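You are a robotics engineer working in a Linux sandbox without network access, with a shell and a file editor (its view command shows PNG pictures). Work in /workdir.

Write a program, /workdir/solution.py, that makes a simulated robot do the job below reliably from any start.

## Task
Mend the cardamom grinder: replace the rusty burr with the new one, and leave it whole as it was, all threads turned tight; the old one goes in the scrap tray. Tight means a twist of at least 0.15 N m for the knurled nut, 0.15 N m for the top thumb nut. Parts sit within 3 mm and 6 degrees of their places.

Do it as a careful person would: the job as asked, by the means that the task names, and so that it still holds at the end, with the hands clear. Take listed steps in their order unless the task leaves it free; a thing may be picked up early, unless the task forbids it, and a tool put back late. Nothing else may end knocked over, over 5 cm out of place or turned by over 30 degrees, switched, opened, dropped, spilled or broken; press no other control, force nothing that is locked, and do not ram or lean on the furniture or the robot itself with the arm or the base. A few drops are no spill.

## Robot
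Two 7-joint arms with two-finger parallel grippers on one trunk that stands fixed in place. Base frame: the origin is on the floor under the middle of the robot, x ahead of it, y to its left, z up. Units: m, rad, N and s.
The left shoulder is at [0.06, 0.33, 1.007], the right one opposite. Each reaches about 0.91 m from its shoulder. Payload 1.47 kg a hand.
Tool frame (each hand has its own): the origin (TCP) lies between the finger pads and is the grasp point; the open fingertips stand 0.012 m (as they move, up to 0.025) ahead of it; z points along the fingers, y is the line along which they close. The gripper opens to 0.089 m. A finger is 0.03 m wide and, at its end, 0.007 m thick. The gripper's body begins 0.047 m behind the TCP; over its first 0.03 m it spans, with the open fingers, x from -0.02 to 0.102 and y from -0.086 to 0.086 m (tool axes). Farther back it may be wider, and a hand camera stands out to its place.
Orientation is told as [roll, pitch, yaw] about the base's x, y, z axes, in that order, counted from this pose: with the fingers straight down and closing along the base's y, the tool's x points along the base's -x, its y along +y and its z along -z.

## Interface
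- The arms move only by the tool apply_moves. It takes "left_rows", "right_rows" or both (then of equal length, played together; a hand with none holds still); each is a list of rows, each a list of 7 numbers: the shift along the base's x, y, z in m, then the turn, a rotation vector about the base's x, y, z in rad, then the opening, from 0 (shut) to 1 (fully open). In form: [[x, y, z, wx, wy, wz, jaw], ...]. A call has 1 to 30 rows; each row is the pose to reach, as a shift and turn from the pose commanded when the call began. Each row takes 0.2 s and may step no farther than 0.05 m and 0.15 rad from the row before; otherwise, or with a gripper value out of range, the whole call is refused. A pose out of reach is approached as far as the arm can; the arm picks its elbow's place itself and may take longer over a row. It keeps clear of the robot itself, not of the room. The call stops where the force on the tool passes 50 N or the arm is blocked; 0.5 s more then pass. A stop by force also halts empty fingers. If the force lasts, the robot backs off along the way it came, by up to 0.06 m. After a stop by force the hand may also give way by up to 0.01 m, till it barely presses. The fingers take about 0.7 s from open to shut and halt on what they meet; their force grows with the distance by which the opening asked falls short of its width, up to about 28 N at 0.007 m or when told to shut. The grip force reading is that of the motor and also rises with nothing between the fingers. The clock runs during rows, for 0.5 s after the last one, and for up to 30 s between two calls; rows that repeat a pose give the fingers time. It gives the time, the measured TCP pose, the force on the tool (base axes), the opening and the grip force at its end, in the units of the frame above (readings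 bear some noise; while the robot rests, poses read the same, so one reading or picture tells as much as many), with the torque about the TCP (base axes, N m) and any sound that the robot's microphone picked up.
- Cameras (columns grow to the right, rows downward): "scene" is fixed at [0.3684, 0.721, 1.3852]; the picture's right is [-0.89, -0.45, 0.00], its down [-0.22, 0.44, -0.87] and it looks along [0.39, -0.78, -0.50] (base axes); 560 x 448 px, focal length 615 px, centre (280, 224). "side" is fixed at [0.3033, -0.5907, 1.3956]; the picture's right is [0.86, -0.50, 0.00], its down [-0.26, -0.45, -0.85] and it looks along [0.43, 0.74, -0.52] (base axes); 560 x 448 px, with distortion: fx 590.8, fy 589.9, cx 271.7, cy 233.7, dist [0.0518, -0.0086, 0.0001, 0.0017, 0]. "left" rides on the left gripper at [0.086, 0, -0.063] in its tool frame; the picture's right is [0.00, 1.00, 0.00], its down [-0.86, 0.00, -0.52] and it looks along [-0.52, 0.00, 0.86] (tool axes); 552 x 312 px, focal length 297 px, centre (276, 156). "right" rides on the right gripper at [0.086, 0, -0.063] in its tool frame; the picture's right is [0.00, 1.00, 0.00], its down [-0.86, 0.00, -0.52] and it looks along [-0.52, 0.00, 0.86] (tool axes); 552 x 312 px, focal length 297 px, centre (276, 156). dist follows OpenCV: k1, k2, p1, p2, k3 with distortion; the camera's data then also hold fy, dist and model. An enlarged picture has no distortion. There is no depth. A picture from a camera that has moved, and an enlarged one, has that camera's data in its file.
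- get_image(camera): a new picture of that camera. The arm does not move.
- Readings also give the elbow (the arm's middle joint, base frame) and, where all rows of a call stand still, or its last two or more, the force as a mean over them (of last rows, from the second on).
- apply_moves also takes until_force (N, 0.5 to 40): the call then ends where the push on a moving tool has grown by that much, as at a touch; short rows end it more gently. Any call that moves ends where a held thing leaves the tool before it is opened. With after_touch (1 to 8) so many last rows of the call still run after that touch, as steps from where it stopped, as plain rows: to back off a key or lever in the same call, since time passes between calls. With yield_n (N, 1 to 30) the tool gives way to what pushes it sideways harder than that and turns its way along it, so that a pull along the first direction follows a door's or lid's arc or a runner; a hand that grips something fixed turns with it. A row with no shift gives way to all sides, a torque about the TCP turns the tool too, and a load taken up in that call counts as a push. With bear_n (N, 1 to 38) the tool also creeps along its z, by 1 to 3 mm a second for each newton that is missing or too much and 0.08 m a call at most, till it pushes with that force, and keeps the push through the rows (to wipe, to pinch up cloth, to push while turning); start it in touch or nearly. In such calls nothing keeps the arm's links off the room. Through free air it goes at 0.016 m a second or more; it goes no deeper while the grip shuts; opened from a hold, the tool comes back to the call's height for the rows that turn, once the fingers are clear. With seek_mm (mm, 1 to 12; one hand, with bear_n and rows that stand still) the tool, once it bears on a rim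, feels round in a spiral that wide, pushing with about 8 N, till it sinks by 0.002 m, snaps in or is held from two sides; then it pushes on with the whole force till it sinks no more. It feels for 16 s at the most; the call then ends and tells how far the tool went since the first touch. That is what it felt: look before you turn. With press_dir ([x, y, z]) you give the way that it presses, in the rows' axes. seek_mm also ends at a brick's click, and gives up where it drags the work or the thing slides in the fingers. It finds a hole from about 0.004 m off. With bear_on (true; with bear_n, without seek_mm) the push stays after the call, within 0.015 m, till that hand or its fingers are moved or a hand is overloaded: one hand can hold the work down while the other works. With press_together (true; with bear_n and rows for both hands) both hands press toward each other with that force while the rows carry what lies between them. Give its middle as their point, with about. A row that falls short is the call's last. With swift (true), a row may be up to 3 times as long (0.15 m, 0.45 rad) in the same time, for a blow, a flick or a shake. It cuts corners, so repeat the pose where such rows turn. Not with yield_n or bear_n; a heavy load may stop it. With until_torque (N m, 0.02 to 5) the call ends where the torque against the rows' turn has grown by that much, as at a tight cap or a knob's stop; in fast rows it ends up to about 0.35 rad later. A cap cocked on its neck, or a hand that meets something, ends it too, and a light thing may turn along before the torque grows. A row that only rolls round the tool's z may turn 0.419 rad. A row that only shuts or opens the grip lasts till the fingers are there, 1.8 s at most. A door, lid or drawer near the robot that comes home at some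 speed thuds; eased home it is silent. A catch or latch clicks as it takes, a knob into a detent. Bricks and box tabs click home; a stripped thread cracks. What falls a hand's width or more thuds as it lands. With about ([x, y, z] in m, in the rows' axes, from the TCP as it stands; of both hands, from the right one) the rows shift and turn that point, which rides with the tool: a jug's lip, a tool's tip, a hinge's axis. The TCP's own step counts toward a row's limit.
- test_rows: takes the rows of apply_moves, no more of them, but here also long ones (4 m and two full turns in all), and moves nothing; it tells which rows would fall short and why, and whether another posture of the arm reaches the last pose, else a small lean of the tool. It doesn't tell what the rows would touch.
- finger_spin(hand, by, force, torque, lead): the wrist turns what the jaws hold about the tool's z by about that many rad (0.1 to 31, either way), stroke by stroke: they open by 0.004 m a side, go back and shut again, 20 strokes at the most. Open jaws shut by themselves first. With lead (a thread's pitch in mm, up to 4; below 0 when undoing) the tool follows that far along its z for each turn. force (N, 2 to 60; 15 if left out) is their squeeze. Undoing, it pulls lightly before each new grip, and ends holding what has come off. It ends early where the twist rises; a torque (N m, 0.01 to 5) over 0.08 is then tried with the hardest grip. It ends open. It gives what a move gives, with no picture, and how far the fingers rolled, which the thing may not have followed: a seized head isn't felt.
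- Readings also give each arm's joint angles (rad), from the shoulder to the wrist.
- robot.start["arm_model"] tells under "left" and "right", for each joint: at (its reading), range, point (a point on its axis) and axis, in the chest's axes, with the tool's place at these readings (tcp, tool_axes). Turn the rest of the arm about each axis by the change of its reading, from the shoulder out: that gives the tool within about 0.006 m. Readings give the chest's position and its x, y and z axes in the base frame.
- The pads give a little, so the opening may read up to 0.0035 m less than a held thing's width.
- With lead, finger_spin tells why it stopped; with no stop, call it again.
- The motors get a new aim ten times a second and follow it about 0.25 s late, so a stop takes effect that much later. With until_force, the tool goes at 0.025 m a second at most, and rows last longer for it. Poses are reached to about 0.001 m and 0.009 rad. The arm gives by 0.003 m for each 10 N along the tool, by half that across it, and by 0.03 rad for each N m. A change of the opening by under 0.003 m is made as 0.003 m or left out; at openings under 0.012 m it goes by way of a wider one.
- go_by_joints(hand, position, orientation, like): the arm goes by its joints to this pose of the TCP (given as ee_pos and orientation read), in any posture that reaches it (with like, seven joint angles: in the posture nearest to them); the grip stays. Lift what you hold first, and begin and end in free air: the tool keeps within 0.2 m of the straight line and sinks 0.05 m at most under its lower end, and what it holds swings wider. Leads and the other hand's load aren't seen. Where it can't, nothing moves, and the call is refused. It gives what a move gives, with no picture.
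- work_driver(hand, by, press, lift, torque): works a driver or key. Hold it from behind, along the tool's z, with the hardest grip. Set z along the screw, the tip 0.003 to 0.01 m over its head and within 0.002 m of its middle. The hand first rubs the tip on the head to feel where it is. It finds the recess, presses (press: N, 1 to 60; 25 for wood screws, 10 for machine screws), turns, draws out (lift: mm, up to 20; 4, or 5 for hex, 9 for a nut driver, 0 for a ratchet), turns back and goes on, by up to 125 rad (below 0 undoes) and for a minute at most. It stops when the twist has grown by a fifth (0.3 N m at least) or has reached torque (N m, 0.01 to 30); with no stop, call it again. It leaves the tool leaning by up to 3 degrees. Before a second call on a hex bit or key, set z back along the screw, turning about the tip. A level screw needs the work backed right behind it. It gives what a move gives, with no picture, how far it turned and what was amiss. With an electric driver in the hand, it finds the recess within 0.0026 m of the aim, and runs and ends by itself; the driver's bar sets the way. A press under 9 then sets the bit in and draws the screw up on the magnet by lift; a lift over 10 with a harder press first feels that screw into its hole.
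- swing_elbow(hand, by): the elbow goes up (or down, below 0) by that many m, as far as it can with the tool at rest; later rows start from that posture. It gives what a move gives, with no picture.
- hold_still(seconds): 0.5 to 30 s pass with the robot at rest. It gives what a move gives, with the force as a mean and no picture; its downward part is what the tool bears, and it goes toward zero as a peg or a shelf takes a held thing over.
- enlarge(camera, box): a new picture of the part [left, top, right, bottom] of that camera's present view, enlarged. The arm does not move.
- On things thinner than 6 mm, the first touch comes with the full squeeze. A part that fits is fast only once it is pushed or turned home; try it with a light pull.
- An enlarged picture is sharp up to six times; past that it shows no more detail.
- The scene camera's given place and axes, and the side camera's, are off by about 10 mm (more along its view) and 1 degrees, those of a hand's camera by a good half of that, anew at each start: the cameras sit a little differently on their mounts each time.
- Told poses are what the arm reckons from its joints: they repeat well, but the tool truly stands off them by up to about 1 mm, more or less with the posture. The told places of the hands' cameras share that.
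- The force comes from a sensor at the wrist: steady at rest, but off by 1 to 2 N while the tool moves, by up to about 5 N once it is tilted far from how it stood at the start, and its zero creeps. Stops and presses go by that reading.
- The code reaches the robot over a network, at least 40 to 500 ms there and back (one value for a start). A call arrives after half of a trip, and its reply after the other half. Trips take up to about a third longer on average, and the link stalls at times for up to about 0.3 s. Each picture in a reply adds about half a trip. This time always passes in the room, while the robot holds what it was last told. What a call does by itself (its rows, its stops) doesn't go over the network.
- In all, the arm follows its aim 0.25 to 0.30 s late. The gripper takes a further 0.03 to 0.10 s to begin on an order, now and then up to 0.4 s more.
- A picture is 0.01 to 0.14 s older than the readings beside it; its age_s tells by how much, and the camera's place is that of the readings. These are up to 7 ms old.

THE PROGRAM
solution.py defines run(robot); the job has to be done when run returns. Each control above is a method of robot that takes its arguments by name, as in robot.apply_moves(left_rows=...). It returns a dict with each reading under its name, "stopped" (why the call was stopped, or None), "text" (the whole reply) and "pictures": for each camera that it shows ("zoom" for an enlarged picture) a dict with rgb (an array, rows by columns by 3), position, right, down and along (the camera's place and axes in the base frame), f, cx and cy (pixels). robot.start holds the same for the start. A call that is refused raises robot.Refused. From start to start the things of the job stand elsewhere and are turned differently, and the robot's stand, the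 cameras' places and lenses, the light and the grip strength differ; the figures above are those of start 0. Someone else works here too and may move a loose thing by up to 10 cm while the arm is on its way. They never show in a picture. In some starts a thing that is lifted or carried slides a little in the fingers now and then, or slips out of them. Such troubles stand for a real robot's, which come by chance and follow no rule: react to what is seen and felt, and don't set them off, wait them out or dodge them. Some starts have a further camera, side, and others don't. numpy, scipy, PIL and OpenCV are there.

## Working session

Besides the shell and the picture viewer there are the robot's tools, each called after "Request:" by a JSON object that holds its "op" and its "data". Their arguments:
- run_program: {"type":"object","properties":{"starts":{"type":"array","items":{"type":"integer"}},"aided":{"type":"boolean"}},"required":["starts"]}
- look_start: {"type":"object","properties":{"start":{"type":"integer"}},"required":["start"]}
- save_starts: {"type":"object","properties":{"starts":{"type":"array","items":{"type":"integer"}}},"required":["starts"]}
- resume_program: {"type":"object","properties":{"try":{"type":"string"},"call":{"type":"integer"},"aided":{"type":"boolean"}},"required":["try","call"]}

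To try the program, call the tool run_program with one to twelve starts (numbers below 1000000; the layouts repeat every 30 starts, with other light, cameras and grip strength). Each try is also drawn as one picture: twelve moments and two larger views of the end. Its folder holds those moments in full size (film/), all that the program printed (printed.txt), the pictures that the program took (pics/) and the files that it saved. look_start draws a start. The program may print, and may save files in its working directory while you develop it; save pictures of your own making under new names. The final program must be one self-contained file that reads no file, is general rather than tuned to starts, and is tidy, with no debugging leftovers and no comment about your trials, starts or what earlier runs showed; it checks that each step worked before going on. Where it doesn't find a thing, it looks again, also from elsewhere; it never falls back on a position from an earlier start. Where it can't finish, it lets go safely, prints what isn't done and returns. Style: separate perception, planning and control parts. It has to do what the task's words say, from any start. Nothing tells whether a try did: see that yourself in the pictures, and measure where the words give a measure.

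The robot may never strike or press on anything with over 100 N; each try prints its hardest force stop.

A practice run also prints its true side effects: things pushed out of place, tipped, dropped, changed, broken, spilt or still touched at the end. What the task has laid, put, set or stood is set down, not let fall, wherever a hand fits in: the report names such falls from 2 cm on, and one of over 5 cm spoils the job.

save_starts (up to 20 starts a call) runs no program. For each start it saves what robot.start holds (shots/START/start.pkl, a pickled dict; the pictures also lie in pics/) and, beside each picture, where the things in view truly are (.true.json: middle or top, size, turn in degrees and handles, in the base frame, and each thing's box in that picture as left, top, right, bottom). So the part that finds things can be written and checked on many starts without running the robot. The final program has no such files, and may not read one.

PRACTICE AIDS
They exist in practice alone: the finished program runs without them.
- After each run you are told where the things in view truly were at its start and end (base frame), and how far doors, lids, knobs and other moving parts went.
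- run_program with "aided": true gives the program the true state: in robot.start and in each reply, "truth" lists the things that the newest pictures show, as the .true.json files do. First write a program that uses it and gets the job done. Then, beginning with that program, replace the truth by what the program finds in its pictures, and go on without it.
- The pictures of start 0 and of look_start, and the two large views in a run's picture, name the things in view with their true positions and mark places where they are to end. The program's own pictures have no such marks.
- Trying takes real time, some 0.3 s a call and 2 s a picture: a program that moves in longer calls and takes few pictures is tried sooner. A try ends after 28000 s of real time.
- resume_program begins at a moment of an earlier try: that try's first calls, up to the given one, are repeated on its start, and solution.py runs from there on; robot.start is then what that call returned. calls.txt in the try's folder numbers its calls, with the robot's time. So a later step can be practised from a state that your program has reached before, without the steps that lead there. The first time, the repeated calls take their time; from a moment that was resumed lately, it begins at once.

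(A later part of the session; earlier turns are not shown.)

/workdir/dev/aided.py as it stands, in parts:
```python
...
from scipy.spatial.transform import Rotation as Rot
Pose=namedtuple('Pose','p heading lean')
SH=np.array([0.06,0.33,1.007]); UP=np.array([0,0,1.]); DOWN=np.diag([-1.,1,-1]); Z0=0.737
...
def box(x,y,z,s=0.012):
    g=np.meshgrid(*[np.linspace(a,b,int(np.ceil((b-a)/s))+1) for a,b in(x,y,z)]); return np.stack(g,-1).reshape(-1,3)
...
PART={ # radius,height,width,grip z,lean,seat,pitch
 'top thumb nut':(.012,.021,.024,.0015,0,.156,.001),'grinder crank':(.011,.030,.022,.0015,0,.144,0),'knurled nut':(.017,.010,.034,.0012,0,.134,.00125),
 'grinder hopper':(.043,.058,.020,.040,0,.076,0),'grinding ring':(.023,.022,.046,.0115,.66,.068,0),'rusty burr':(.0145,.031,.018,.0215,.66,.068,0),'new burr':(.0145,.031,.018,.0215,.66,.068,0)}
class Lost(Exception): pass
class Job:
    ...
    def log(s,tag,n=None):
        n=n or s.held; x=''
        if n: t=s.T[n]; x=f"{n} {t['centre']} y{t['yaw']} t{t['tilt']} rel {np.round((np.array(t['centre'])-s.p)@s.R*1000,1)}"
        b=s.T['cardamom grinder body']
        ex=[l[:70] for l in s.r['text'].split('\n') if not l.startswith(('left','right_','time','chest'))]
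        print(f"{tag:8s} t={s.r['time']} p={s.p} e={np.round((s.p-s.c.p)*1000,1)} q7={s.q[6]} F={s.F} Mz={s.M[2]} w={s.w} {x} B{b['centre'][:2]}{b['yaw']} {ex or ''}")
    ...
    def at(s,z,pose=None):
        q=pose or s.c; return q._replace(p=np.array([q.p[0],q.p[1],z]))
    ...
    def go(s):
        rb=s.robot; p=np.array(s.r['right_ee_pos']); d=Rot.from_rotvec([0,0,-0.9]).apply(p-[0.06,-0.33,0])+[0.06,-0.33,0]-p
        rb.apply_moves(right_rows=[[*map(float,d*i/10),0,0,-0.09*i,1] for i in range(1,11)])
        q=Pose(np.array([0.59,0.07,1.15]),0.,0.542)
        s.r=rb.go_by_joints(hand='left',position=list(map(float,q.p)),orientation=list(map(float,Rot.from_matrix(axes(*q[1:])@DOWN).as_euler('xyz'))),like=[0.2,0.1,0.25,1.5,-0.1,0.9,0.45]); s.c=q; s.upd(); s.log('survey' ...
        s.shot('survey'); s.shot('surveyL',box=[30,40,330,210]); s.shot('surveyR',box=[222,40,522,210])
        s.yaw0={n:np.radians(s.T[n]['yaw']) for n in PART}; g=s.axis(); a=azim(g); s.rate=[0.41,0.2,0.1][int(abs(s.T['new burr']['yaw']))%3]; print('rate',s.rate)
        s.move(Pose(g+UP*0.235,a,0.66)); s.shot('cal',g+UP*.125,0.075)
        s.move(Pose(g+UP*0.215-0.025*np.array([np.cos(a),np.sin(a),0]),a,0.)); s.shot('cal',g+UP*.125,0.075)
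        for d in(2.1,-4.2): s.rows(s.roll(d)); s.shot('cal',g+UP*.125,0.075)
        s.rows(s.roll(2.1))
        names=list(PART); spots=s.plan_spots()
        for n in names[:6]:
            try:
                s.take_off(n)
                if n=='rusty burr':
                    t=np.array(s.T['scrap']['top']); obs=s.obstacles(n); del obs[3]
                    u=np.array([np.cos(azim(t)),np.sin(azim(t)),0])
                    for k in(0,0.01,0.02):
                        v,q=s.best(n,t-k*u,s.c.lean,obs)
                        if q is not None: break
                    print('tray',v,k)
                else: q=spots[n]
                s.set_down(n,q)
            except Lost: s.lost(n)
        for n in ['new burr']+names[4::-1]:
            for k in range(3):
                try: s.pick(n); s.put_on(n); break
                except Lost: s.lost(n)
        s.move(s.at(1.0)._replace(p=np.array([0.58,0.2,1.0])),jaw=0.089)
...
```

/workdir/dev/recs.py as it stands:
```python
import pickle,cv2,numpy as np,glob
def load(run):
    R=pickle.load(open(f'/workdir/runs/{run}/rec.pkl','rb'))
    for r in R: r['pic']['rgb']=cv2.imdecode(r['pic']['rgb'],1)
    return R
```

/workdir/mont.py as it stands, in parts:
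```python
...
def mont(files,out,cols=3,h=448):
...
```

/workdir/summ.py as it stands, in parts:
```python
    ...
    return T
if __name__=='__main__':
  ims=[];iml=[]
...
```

View /workdir/m.png

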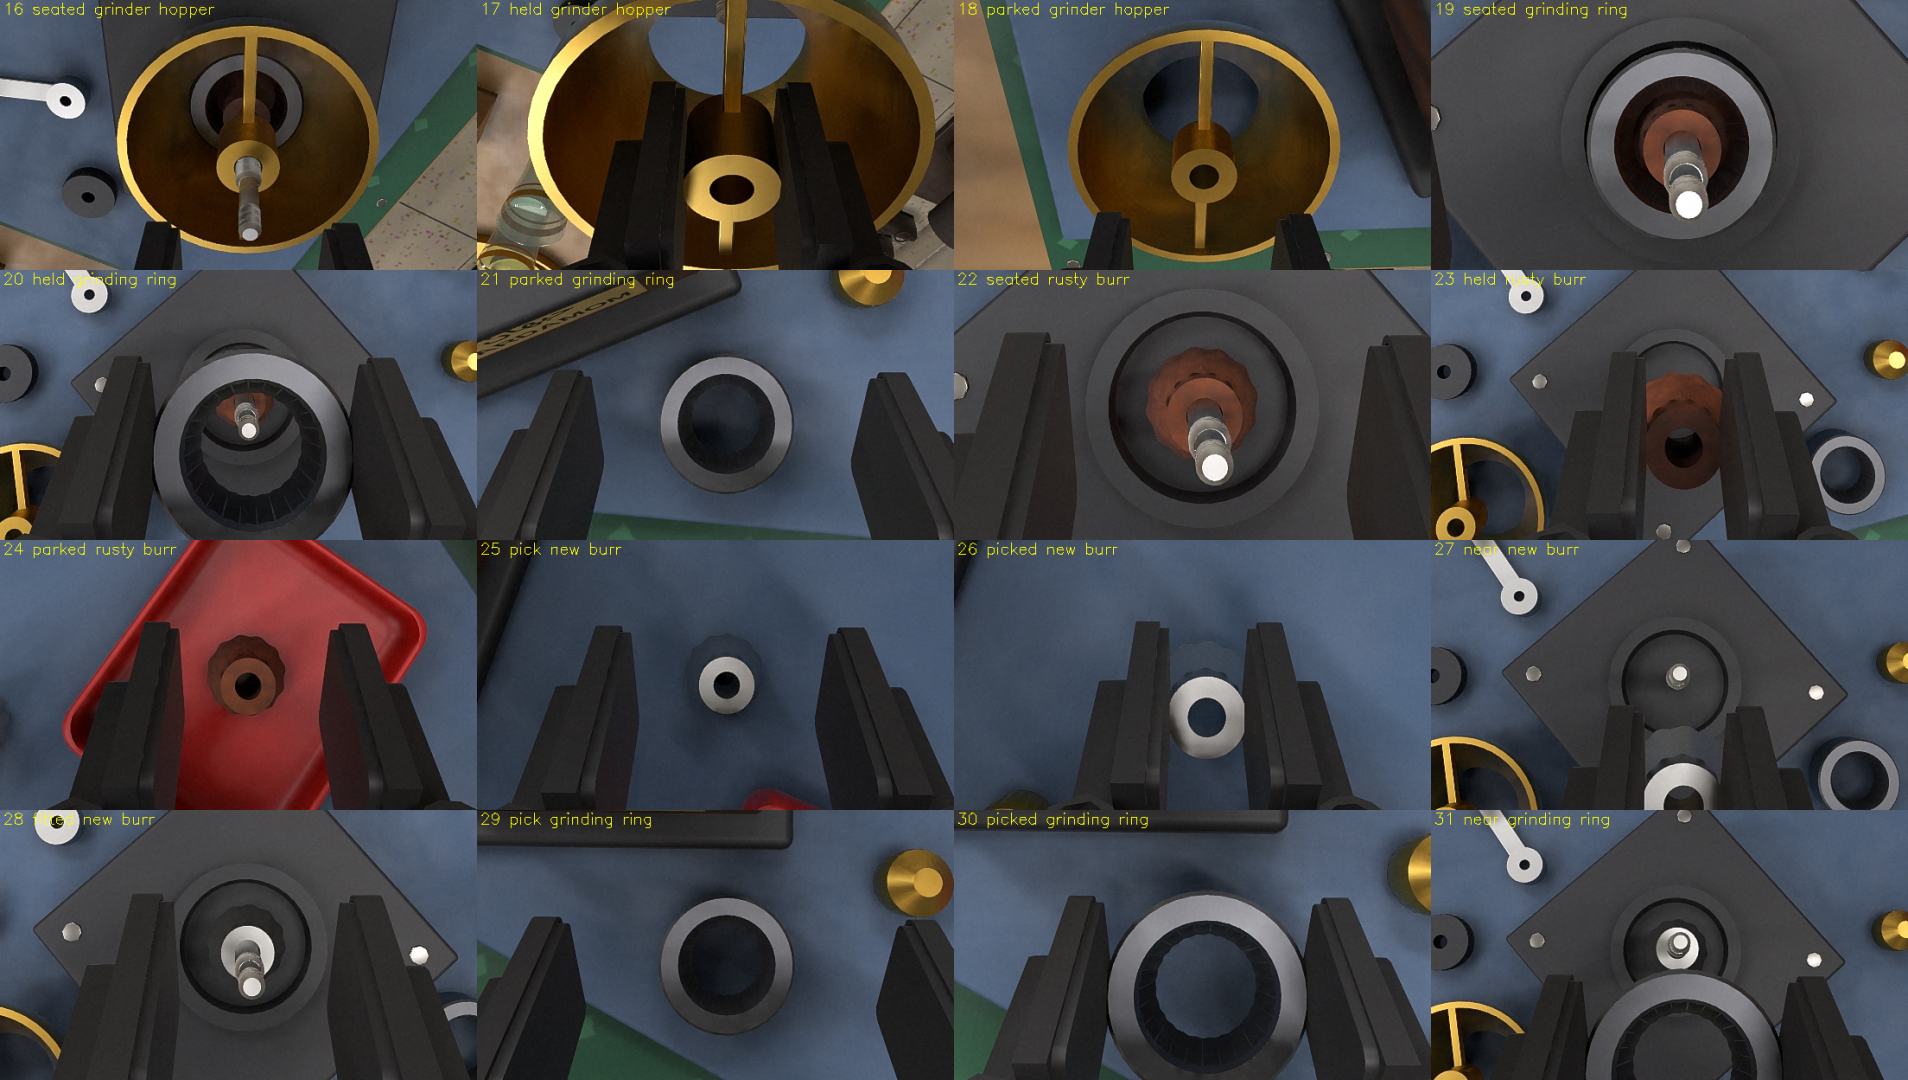

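View /workdir/m2.png

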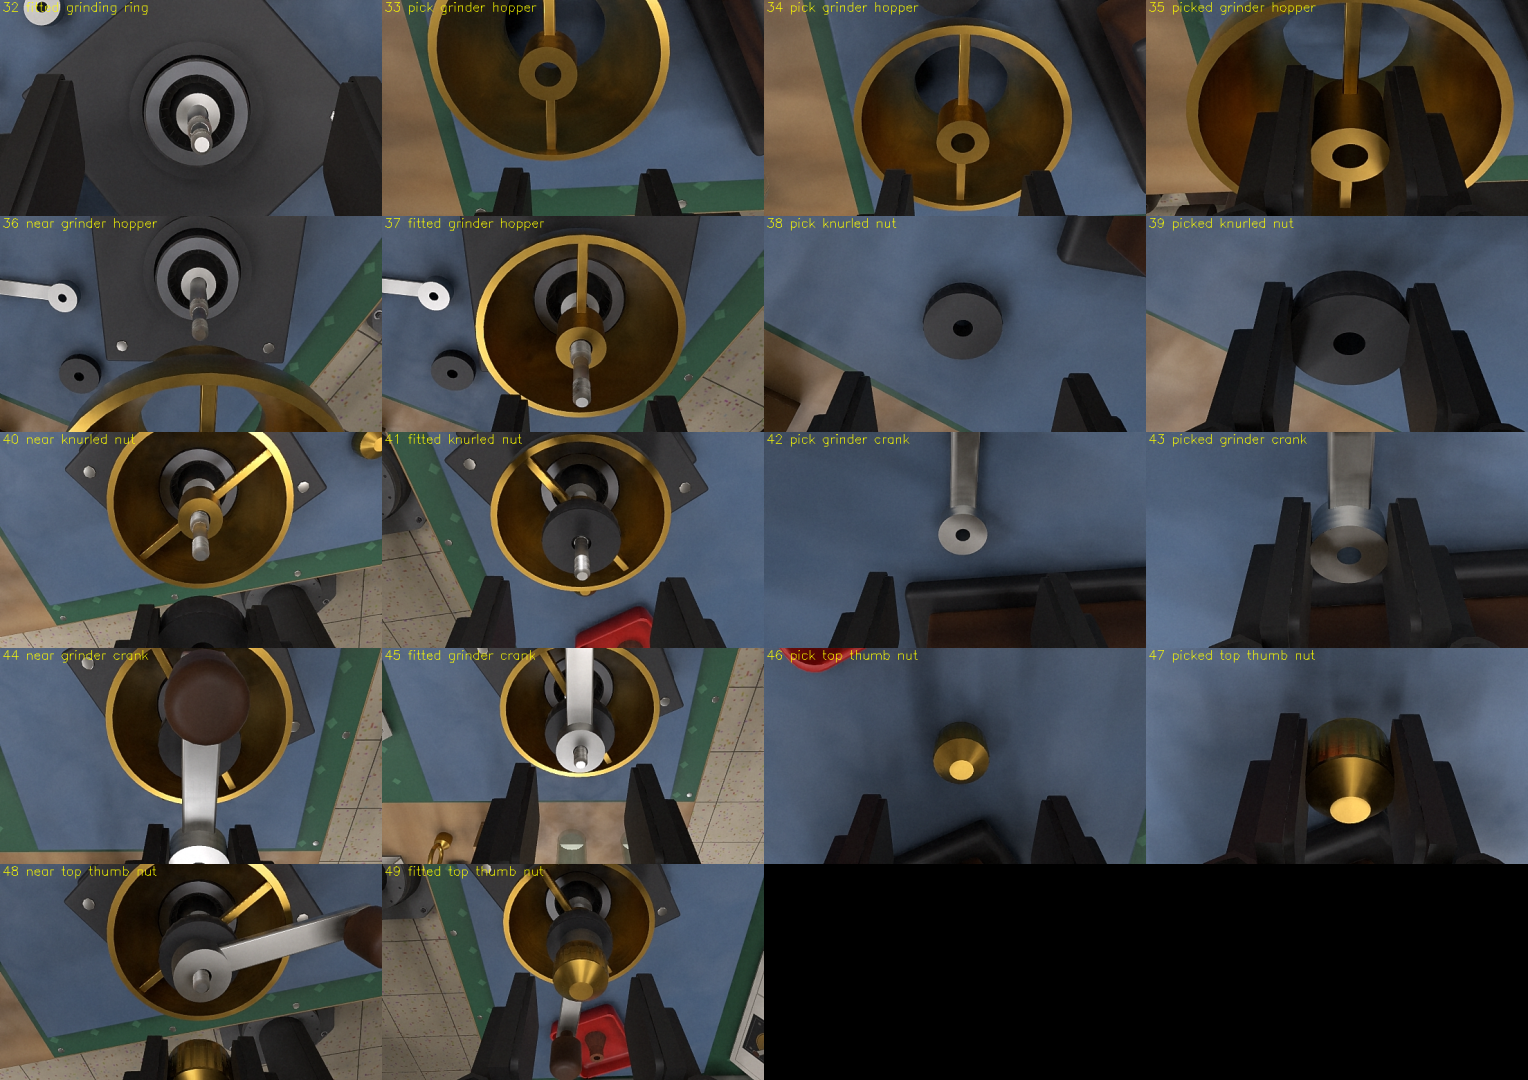

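```bash
cd /workdir && python3 - <<'E'
import sys; sys.path[:0]=['/workdir','/workdir/dev']
from recs import load; from mont import mont; import cv2, numpy as np
R=load('010_start12')
def g(i,box=None):
    im=R[i]['pic']['rgb'][:,:,::-1].astype(float)/255
    im=(im**0.6*255).astype(np.uint8)
    return im[:,120:432].copy()
mont([g(i) for i in (20,21,22,23,26,16,36,39)],'m.png',4,480)
E
ls runs/010_start12 runs/010_start12/film | head -40; ls start0/pics pics | head -30
```

```text
runs/010_start12:
calls.txt
film
film.png
log.txt
pics
printed.txt
rec.pkl
solution.py

runs/010_start12/film:
00_0s.png
01_23s.png
02_50s.png
03_85s.png
04_111s.png
05_145s.png
06_176s.png
07_219s.png
08_277s.png
09_355s.png
10_416s.png
11_501s.png
pics:

start0/pics:
000_left.json
000_left.png
000_right.json
000_right.png
000_scene.json
000_scene.png
000_side.json
000_side.png
```

View /workdir/m.png

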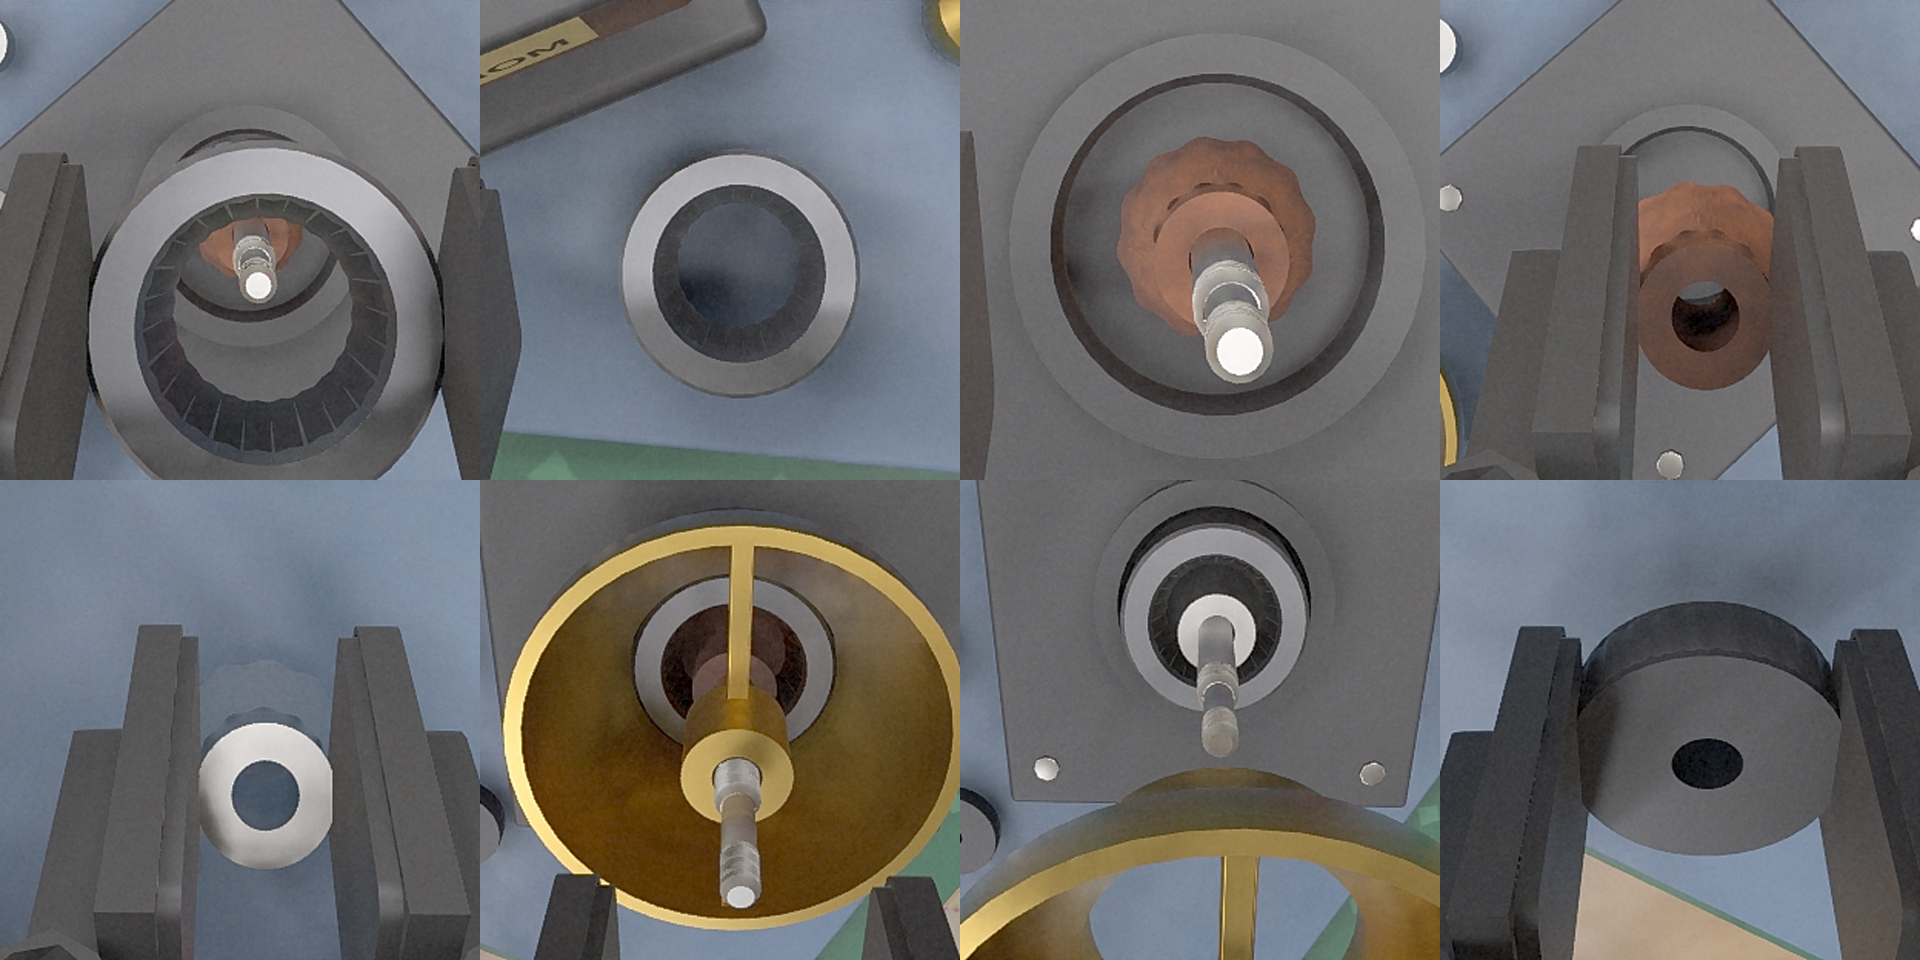

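```bash
cd /workdir && cat > src/10_geometry.py <<'E'
"""Mend the cardamom grinder: take it apart, scrap the rusty burr, build it up round the new one.

The left arm does the work and its hand camera does the seeing. The file has five parts:
geometry and the models of the things, perception, planning, control, and the job itself.
Units are m, rad, N and s, except in the tables of shapes, which are in mm.
"""
from collections import namedtuple

import cv2
import numpy as np
from scipy.optimize import least_squares
from scipy.spatial.transform import Rotation

# ======================================================================================
# Geometry
# ======================================================================================

MM = 0.001
UP = np.array([0.0, 0.0, 1.0])


def wrap(angle):
    return (angle + np.pi) % (2 * np.pi) - np.pi


def level(angle):
    """The level unit vector with this heading."""
    return np.array([np.cos(angle), np.sin(angle), 0.0])


def turn(vector):
    """The rotation matrix of a rotation vector."""
    return Rotation.from_rotvec(vector).as_matrix()


def span(low, high, step):
    """Evenly spaced values from low to high, at most a step apart."""
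    return np.linspace(low, high, int(np.ceil((high - low) / step - 1e-9)) + 1)


def lattice(x, y, z):
    return np.stack(np.meshgrid(x, y, z, indexing='ij'), -1).reshape(-1, 3)


def apart(a, b):
    """The level distance between two points."""
    return float(np.hypot(a[0] - b[0], a[1] - b[1]))


class Frame:
    """A place and orientation. Frames chain with *, the outer one first."""

    def __init__(self, p=(0.0, 0.0, 0.0), R=np.eye(3)):
        self.p, self.R = np.array(p, float), np.array(R, float)

    @classmethod
    def upright(cls, p, yaw=0.0):
        return cls(p, turn(UP * yaw))

    def __mul__(self, inner):
        return Frame(self.out(inner.p), self.R @ inner.R)

    def inverse(self):
        return Frame(-self.p @ self.R, self.R.T)

    def out(self, points):
        return points @ self.R.T + self.p

    def into(self, points):
        return (points - self.p) @ self.R

    def moved(self, shift=(0.0, 0.0, 0.0), spin=(0.0, 0.0, 0.0)):
        """This frame shifted, and turned about its own origin, both in outer axes."""
        return Frame(self.p + shift, turn(spin) @ self.R)

    @property
    def yaw(self):
        return float(np.arctan2(self.R[1, 0], self.R[0, 0]))

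    @property
    def tilt(self):
        return float(np.arccos(np.clip(self.R[2, 2], -1, 1)))


class Pose(namedtuple('Pose', 'p heading lean')):
    """A pose of the tool whose jaws close along a level line.

    The camera stands out towards the heading; with a lean the fingers point that way too.
    """

    @property
    def frame(self):
        ahead = level(self.heading)
        x = np.cos(self.lean) * ahead + np.sin(self.lean) * UP
        z = np.sin(self.lean) * ahead - np.cos(self.lean) * UP
        return Frame(self.p, np.column_stack([x, np.cross(z, x), z]))

    def shifted(self, shift):
        return self._replace(p=self.p + shift)

    def at_height(self, z):
        return self.shifted(UP * (z - self.p[2]))

    def towards(self, other, share):
        return Pose(*(a + (b - a) * share for a, b in zip(self, other)))


E
cat > src/20_models.py <<'E'
# ======================================================================================
# Models of the things
# ======================================================================================

class Lathe:
    """A solid of revolution about an upright axis.

    Its profile is a closed line of (radius, height) corners. The corners listed as rims show
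    as circles; the sides that begin at the corners listed as flanks show in outline.
    """
    CELL = 0.25 * MM

    def __init__(self, profile, rims=(), flanks=(), at=(0, 0)):
        self.profile = np.array(profile, float) * MM
        self.rims, self.flanks = rims, flanks
        self.at = np.array([*at, 0.0]) * MM
        radius, top = self.profile.max(0)
        self.low = self.at + [-radius, -radius, self.profile[:, 1].min()]
        self.high = self.at + [radius, radius, top]
        section = np.zeros((int(top / self.CELL) + 3, int(1.5 * radius / self.CELL) + 3), np.uint8)
        cv2.fillPoly(section, [np.round(self.profile / self.CELL).astype(np.int32)], 1)
        self.section = cv2.erode(section, np.ones((5, 5), np.uint8))

    def holds(self, points):
        """Which points within the solid's bounds lie in it."""
        r = np.hypot(points[..., 0] - self.at[0], points[..., 1] - self.at[1])
        row, column = (points[..., 2] / self.CELL).astype(int), (r / self.CELL).astype(int)
        return self.section[row, column] > 0

    def edges(self, eye):
        """Points on the edges that an eye there may see, and the edges' directions."""
        for r, z in self.profile[list(self.rims)]:
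            angles = np.linspace(0, 2 * np.pi, int(12 + 1800 * round(r, 3)), endpoint=False)
            out = np.column_stack([np.cos(angles), np.sin(angles), 0 * angles])
            yield self.at + r * out + z * UP, np.cross(UP, out)
        x, y, height = eye - self.at
        for i in self.flanks:
            (r0, z0), (r1, z1) = self.profile[i:i + 2]
            cosine = (r0 + (r1 - r0) / (z1 - z0) * (height - z0)) / max(np.hypot(x, y), 1e-6)
            for side in (-1, 1) if abs(cosine) < 1 else ():
                out = level(np.arctan2(y, x) + side * np.arccos(cosine))
                yield straight_edge(self.at + r0 * out + z0 * UP, self.at + r1 * out + z1 * UP)


class Block:
    """A box. The sides of its top that run along the named axes show as edges."""

    def __init__(self, x, y, z, shows=''):
        self.low, self.high = np.array([x, y, z], float).T * MM
        self.shows = shows

    def holds(self, points):
        return np.all((points > self.low + 0.4 * MM) & (points < self.high - 0.4 * MM), -1)

    def edges(self, eye):
        (x0, y0, _), (x1, y1, z) = self.low, self.high
        sides = {'x': [((x0, y, z), (x1, y, z)) for y in (y0, y1)],
                 'y': [((x, y0, z), (x, y1, z)) for x in (x0, x1)]}
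        for axis in self.shows:
            for a, b in sides[axis]:
                yield straight_edge(np.array(a), np.array(b))


def straight_edge(a, b):
    length = np.linalg.norm(b - a)
    count = int(2 + 250 * round(length, 3))
    shares = (np.arange(count)[:, None] + 0.5) / count
    return a + (b - a) * shares, np.tile((b - a) / length, (count, 1))


Thing = namedtuple('Thing', 'solids frame')

BODY = [
    Block((-68, 68), (-68, 68), (0, 12)),
    Block((-60, 60), (-60, 60), (12, 68), shows='xy'),
    *(Lathe([(0, 68), (3, 68), (3, 69), (0, 69)], rims=[2], at=(x, y))
      for x in (-48, 48) for y in (-48, 48)),
    Lathe([(24.5, 68), (30, 68), (30, 76), (24.5, 76)], rims=[2, 3]),
    Lathe([(0, 68), (4, 68), (4, 142), (3, 143), (3, 164), (2, 166), (0, 166)],
          rims=[5], flanks=[1, 3]),
]
BURR_SOLIDS = [
    Lathe([(4.3, 0), (14, 0), (9, 21), (9, 31), (4.3, 31)], rims=[3, 4], flanks=[2])]
RING_SOLIDS = [
    Lathe([(15.5, 0), (23, 0), (23, 21), (22, 22), (15.5, 22)], rims=[1, 3, 4], flanks=[1])]
HOPPER_SOLIDS = [
    Lathe([(24, 0), (27, 0), (27, 14), (43, 51), (40, 51), (24, 14)], rims=[3, 4]),
    Lathe([(4.3, 38), (10, 38), (10, 58), (4.3, 58)], rims=[2, 3], flanks=[1]),
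    Block((-37, 37), (-1.5, 1.5), (38, 44), shows='x')]
KNURLED_SOLIDS = [
    Lathe([(4.3, 0), (17, 0), (17, 10), (4.3, 10)], rims=[1, 2, 3], flanks=[1])]
CRANK_SOLIDS = [
    Lathe([(3.3, 0), (11, 0), (11, 12), (3.3, 12)], rims=[2, 3]),
    Block((10, 66), (-7, 7), (0, 4), shows='x'),
    Lathe([(0, 4), (7, 4), (10.5, 16), (10.5, 25), (6, 30), (0, 30)], rims=[3], at=(61, 0))]
THUMB_SOLIDS = [
    Lathe([(0, 0), (12, 0), (12, 15), (4.5, 21), (0, 21)], rims=[1, 2, 3], flanks=[1])]


def finger_reach(opening):
    """How far the fingertips stand ahead of the TCP; they swing on an arc."""
    return np.sqrt(0.055 ** 2 - (0.0355 - (0.089 - opening) / 2) ** 2) - 0.030


def finger_solids(opening):
    """The two fingers in the tool frame."""
    tip, pad = finger_reach(opening) / MM, opening / 2 / MM
    steps = [(15, 8, (tip - 20, tip)), (15, 22, (tip - 45, tip - 20)),
             (18, max(40, 60 - pad), (-50, tip - 45))]
    return [Block((-half, half), sorted((side * pad, side * (pad + thick))), z)
            for half, thick, z in steps for side in (-1, 1)]


E
cat > src/30_edges.py <<'E'
# ======================================================================================
# Perception
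# ======================================================================================

class View:
    """A picture with its camera; mount is the camera's true frame within its told one."""

    def __init__(self, picture, mount):
        axes = np.column_stack([picture['right'], picture['down'], picture['along']])
        self.told = Frame(picture['position'], axes)
        self.camera = self.told * mount
        self.f, self.centre = picture['f'], np.array([picture['cx'], picture['cy']]) - 0.5
        self.rgb = cv2.GaussianBlur(np.asarray(picture['rgb'], np.float32), (0, 0), 0.8)
        self.size = np.array(self.rgb.shape[1::-1])
        self.gx = cv2.Sobel(self.rgb, -1, 1, 0) / 8
        self.gy = cv2.Sobel(self.rgb, -1, 0, 1) / 8
        xx, yy = (self.gx ** 2).sum(2), (self.gy ** 2).sum(2)
        self.grain = 0.2 + float(np.sqrt(np.percentile(xx + yy, 35)))
        doubled = np.dstack([xx - yy, 2 * (self.gx * self.gy).sum(2)])
        doubled /= (xx + yy + (3 * self.grain) ** 2)[..., None]
        self.edge_field = cv2.GaussianBlur(doubled, (0, 0), 1.0)

    def project(self, points):
        local = self.camera.into(points)
        return self.centre + self.f * local[..., :2] / np.maximum(local[..., 2:], 1e-3)

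    def on_plane(self, pixels, z):
        """Where the rays through these pixels meet the level plane at height z."""
        flat = (np.asarray(pixels, float) - self.centre) / self.f
        rays = np.concatenate([flat, np.ones_like(flat[..., :1])], -1) @ self.camera.R.T
        return self.camera.p + rays * ((z - self.camera.p[2]) / rays[..., 2:])

    def shows(self, pixels):
        return np.all((pixels > 2) & (pixels < self.size - 3), -1)

    def pixel_size(self, point):
        """The length that one pixel covers at this point."""
        return self.camera.into(point)[2] / self.f

    def normals(self, points, tangents):
        """The directions across these edges in the picture."""
        along = self.project(points + 1e-4 * tangents) - self.project(points)
        along /= np.linalg.norm(along, axis=1, keepdims=True) + 1e-12
        return np.column_stack([along[:, 1], -along[:, 0]])


def sample(image, pixels):
    """The image's values at a two-dimensional array of pixels; zero outside it."""
    return cv2.remap(image, pixels.astype(np.float32), None, cv2.INTER_LINEAR)


def hidden(points, eye, things):
    """Which points have one of the things between them and the eye."""
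    covered = np.zeros(len(points), bool)
    for thing in things:
        start = thing.frame.into(points)
        ray = thing.frame.into(eye) - start + 1e-9
        for solid in thing.solids:
            a, b = (solid.low - start) / ray, (solid.high - start) / ray
            enter = np.maximum(np.minimum(a, b).max(1), 0.008)
            leave = np.minimum(np.maximum(a, b).min(1), 1.0)
            crossing = np.flatnonzero((leave > enter) & ~covered)
            shares = np.linspace(enter[crossing], leave[crossing], 40).T[..., None]
            covered[crossing] = solid.holds(
                start[crossing, None] + shares * ray[crossing, None]).any(1)
    return covered


def visible_edges(view, things, others=()):
    """Points and directions of the things' edges that neither they nor the others hide."""
    eye = view.camera.p
    edges = [(thing.frame.out(points), tangents @ thing.frame.R.T)
             for thing in things for solid in thing.solids
             for points, tangents in solid.edges(thing.frame.into(eye))]
    points, tangents = (np.vstack(column) for column in zip(*edges))
    seen = ~hidden(points, eye, [*things, *others])
    return points[seen], tangents[seen]


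def edge_scores(view, points, tangents, shifts):
    """How well the picture bears out the edges at each shift, from -1 to 1."""
    if len(points) == 0:
        return np.zeros(len(shifts))
    nx, ny = view.normals(points, tangents).T
    wanted = np.column_stack([nx * nx - ny * ny, 2 * nx * ny]).astype(np.float32)
    scores = [(sample(view.edge_field, view.project(some[:, None] + points)) * wanted).sum((1, 2))
              for some in np.array_split(shifts, 1 + len(shifts) // 2000)]
    return np.concatenate(scores) / len(points)


def nearest_edges(view, points, tangents, reach):
    """For each edge point the way across it, how many pixels that way the picture has an edge
    that runs alike, and whether it has one within reach."""
    normals = view.normals(points, tangents)
    steps = np.arange(-np.ceil(reach) - 1, np.ceil(reach) + 1.1, 0.5)
    pixels = view.project(points)[:, None] + steps[:, None] * normals[:, None]
    gx, gy = sample(view.gx, pixels), sample(view.gy, pixels)
    nx, ny = normals.T[..., None, None]
    across = np.linalg.norm(gx * nx + gy * ny, axis=2)
    along = np.linalg.norm(gy * nx - gx * ny, axis=2)
    before, here, after = across[:, :-2], across[:, 1:-1], across[:, 2:]
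    peak = (here >= before) & (here > after) & (here > 2 * view.grain) & (here > 1.8 * along[:, 1:-1])
    merit = peak * np.sqrt(here) * np.exp(-(steps[1:-1] / reach) ** 2)
    rows, best = np.arange(len(points)), merit.argmax(1)
    before, here, after = before[rows, best], here[rows, best], after[rows, best]
    offsets = steps[best + 1] + 0.25 * (after - before) / np.maximum(2 * here - before - after, 1e-6)
    return normals, offsets, peak[rows, best] & (np.abs(offsets) < reach)


Fit = namedtuple('Fit', 'frame support count')


def refine(view, build, frame, spread, others=()):
    """Fit the things that build(frame) gives to the picture's edges.

    spread tells how far the frame may be off, along and about the base's axes. The fit's
    support is the share of the edges in sight that the picture bears out, count their number.
    """
    stiffness = np.diag(1 / np.maximum(spread, 1e-6) ** 2)
    change = np.zeros(6)
    fitted = frame
    for reaches in ((5.0, 4.0, 3.0), (2.5, 2.0, 2.0)):
        points, tangents = visible_edges(view, build(fitted), others)
        inside = view.shows(view.project(points))
        own_points, own_tangents = fitted.into(points[inside]), tangents[inside] @ fitted.R
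        if inside.sum() < 8:
            return Fit(frame, 0.0, 0)
        for reach in reaches:
            points = fitted.out(own_points)
            normals, offsets, found = nearest_edges(view, points, own_tangents @ fitted.R.T, reach)
            local = view.camera.into(points)
            pull = np.column_stack([normals, -(normals * local[:, :2]).sum(1) / local[:, 2]])
            pull = pull * view.f / local[:, 2:] @ view.camera.R.T
            slope = np.hstack([pull, np.cross(points - fitted.p, pull)])
            step = np.zeros(6)
            for scale in (0.6 * reach, 0.4 * reach, 0.3 * reach):
                weighted = slope.T * (0.5 * found / (1 + ((offsets - slope @ step) / scale) ** 2))
                step = np.linalg.solve(weighted @ slope + stiffness,
                                       weighted @ offsets - stiffness @ change)
            change += step
            fitted = frame.moved(change[:3], change[3:])
    agree = found & (np.abs(offsets - slope @ step) < 1.3)
    return Fit(fitted, float(agree.mean()), len(agree))


E
cat > dev/eng.py <<'E'
import sys,glob; sys.path[:0]=['/workdir','/workdir/dev']
def loadsrc(g,upto='99'):
    for f in sorted(glob.glob('/workdir/src/*.py')):
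        if f.split('/')[-1][:2]<=upto: exec(compile(open(f).read(),f,'exec'),g)
E
cat > dev/dims.py <<'E'
from eng import *; loadsrc(globals(),'30')
from recs import load; from mont import mont; import pickle
np.set_printoptions(suppress=True,precision=2,linewidth=160)
S={'cardamom grinder body':(BODY,0),'top thumb nut':(THUMB_SOLIDS,.021),'grinder crank':(CRANK_SOLIDS,.030),'knurled nut':(KNURLED_SOLIDS,.01),'grinder hopper':(HOPPER_SOLIDS,.058),'grinding ring':(RING_SOLIDS,.022),'rusty burr':(BURR_SOLIDS,.031),'new burr':(BURR_SOLIDS,.031)}
def tframe(T,n):
    t=T[n]; c=np.array(t['centre'],float); y=np.radians(t['yaw'])
    if n=='cardamom grinder body': c[2]=0.737; return Frame.upright(c,y)
    R=turn(UP*y)
    if n=='grinder crank':
        R=R@turn([0,np.radians(t['tilt']),0]); return Frame(c-R@[0.0305,0,0.015],R)
    return Frame(c-UP*S[n][1]/2,R)
def overlay(view,things,others=(),k=2,tag=''):
    im=cv2.resize((((view.rgb/255)**.7)*255).astype(np.uint8)[:,:,::-1],None,fx=k,fy=k,interpolation=cv2.INTER_CUBIC)
    P,Tn=visible_edges(view,things,others); n,o,f=nearest_edges(view,P,Tn,2.)
    for u,ok in zip(view.project(P),f&(abs(o)<1.3)): cv2.circle(im,tuple(int(x) for x in np.clip((u+.5)*k*8-4,-1e5,1e5)),10,(0,255,0) if ok else (0,0,255),-1,cv2.LINE_AA,3)
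    cv2.putText(im,tag,(3,22),0,.8,(0,255,255),2); return im
if __name__=='__main__':
    R=load('010_start12'); ims=[]
    for i in (3,4,5,6,22,16):
        r=R[i]; v=View(r['pic'],Frame()); fing=Thing(finger_solids(r['w']),Frame(r['p'],r['R']))
        b=tframe(r['T'],'cardamom grinder body'); names=[n for n in S if apart(tframe(r['T'],n).p,b.p)<0.01]
        rel=[(S[n][0],b.inverse()*tframe(r['T'],n)) for n in names]
        build=lambda f:[Thing(s,f*x) for s,x in rel]
        P,Tn=visible_edges(v,build(b),[fing]); sh=lattice(span(-.012,.012,.0006),span(-.012,.012,.0006),span(-.008,.008,.002))
        sc=edge_scores(v,P,Tn,sh); k=sc.argmax(); fit=refine(v,build,b.moved(sh[k]),[.003]*3+[.01]*3,[fing])
        print(i,v.grain,len(P),sc[k],sh[k]*1000,(fit.frame.p-b.p)*1000,fit[1:])
        ims.append(overlay(v,build(fit.frame),[fing],tag=str(i)))
    mont(ims,'/workdir/m.png',2,500)
E
cd dev && time python3 dims.py
```

```text
3 1.2735797882080078 619 0.6659868 [-1.2 -3.6  4. ] [-1.39 -2.61  4.48] (0.8023450586264657, 597)
4 1.498319935798645 577 0.5412527 [ 3.  -4.8  2. ] [ 2.92 -5.49  2.61] (0.7840909090909091, 528)
5 1.3273220777511596 632 0.57734746 [1.8 3.6 4. ] [1.43 3.76 3.37] (0.7710843373493976, 581)
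6 1.3873373985290527 595 0.6111587 [-5.4 -2.4  4. ] [-5.29 -2.21  3.4 ] (0.7695099818511797, 551)
22 1.196914505958557 403 0.2741036 [-0.6 -3.6  8. ] [-1.32 -2.9  10.99] (0.6869918699186992, 246)
16 1.3521503925323486 539 0.57494277 [-1.2 -5.4  2. ] [-1.21 -5.13  2.79] (0.7593818984547461, 453)
real	0m3.381s
user	0m3.114s
sys	0m0.469s
```

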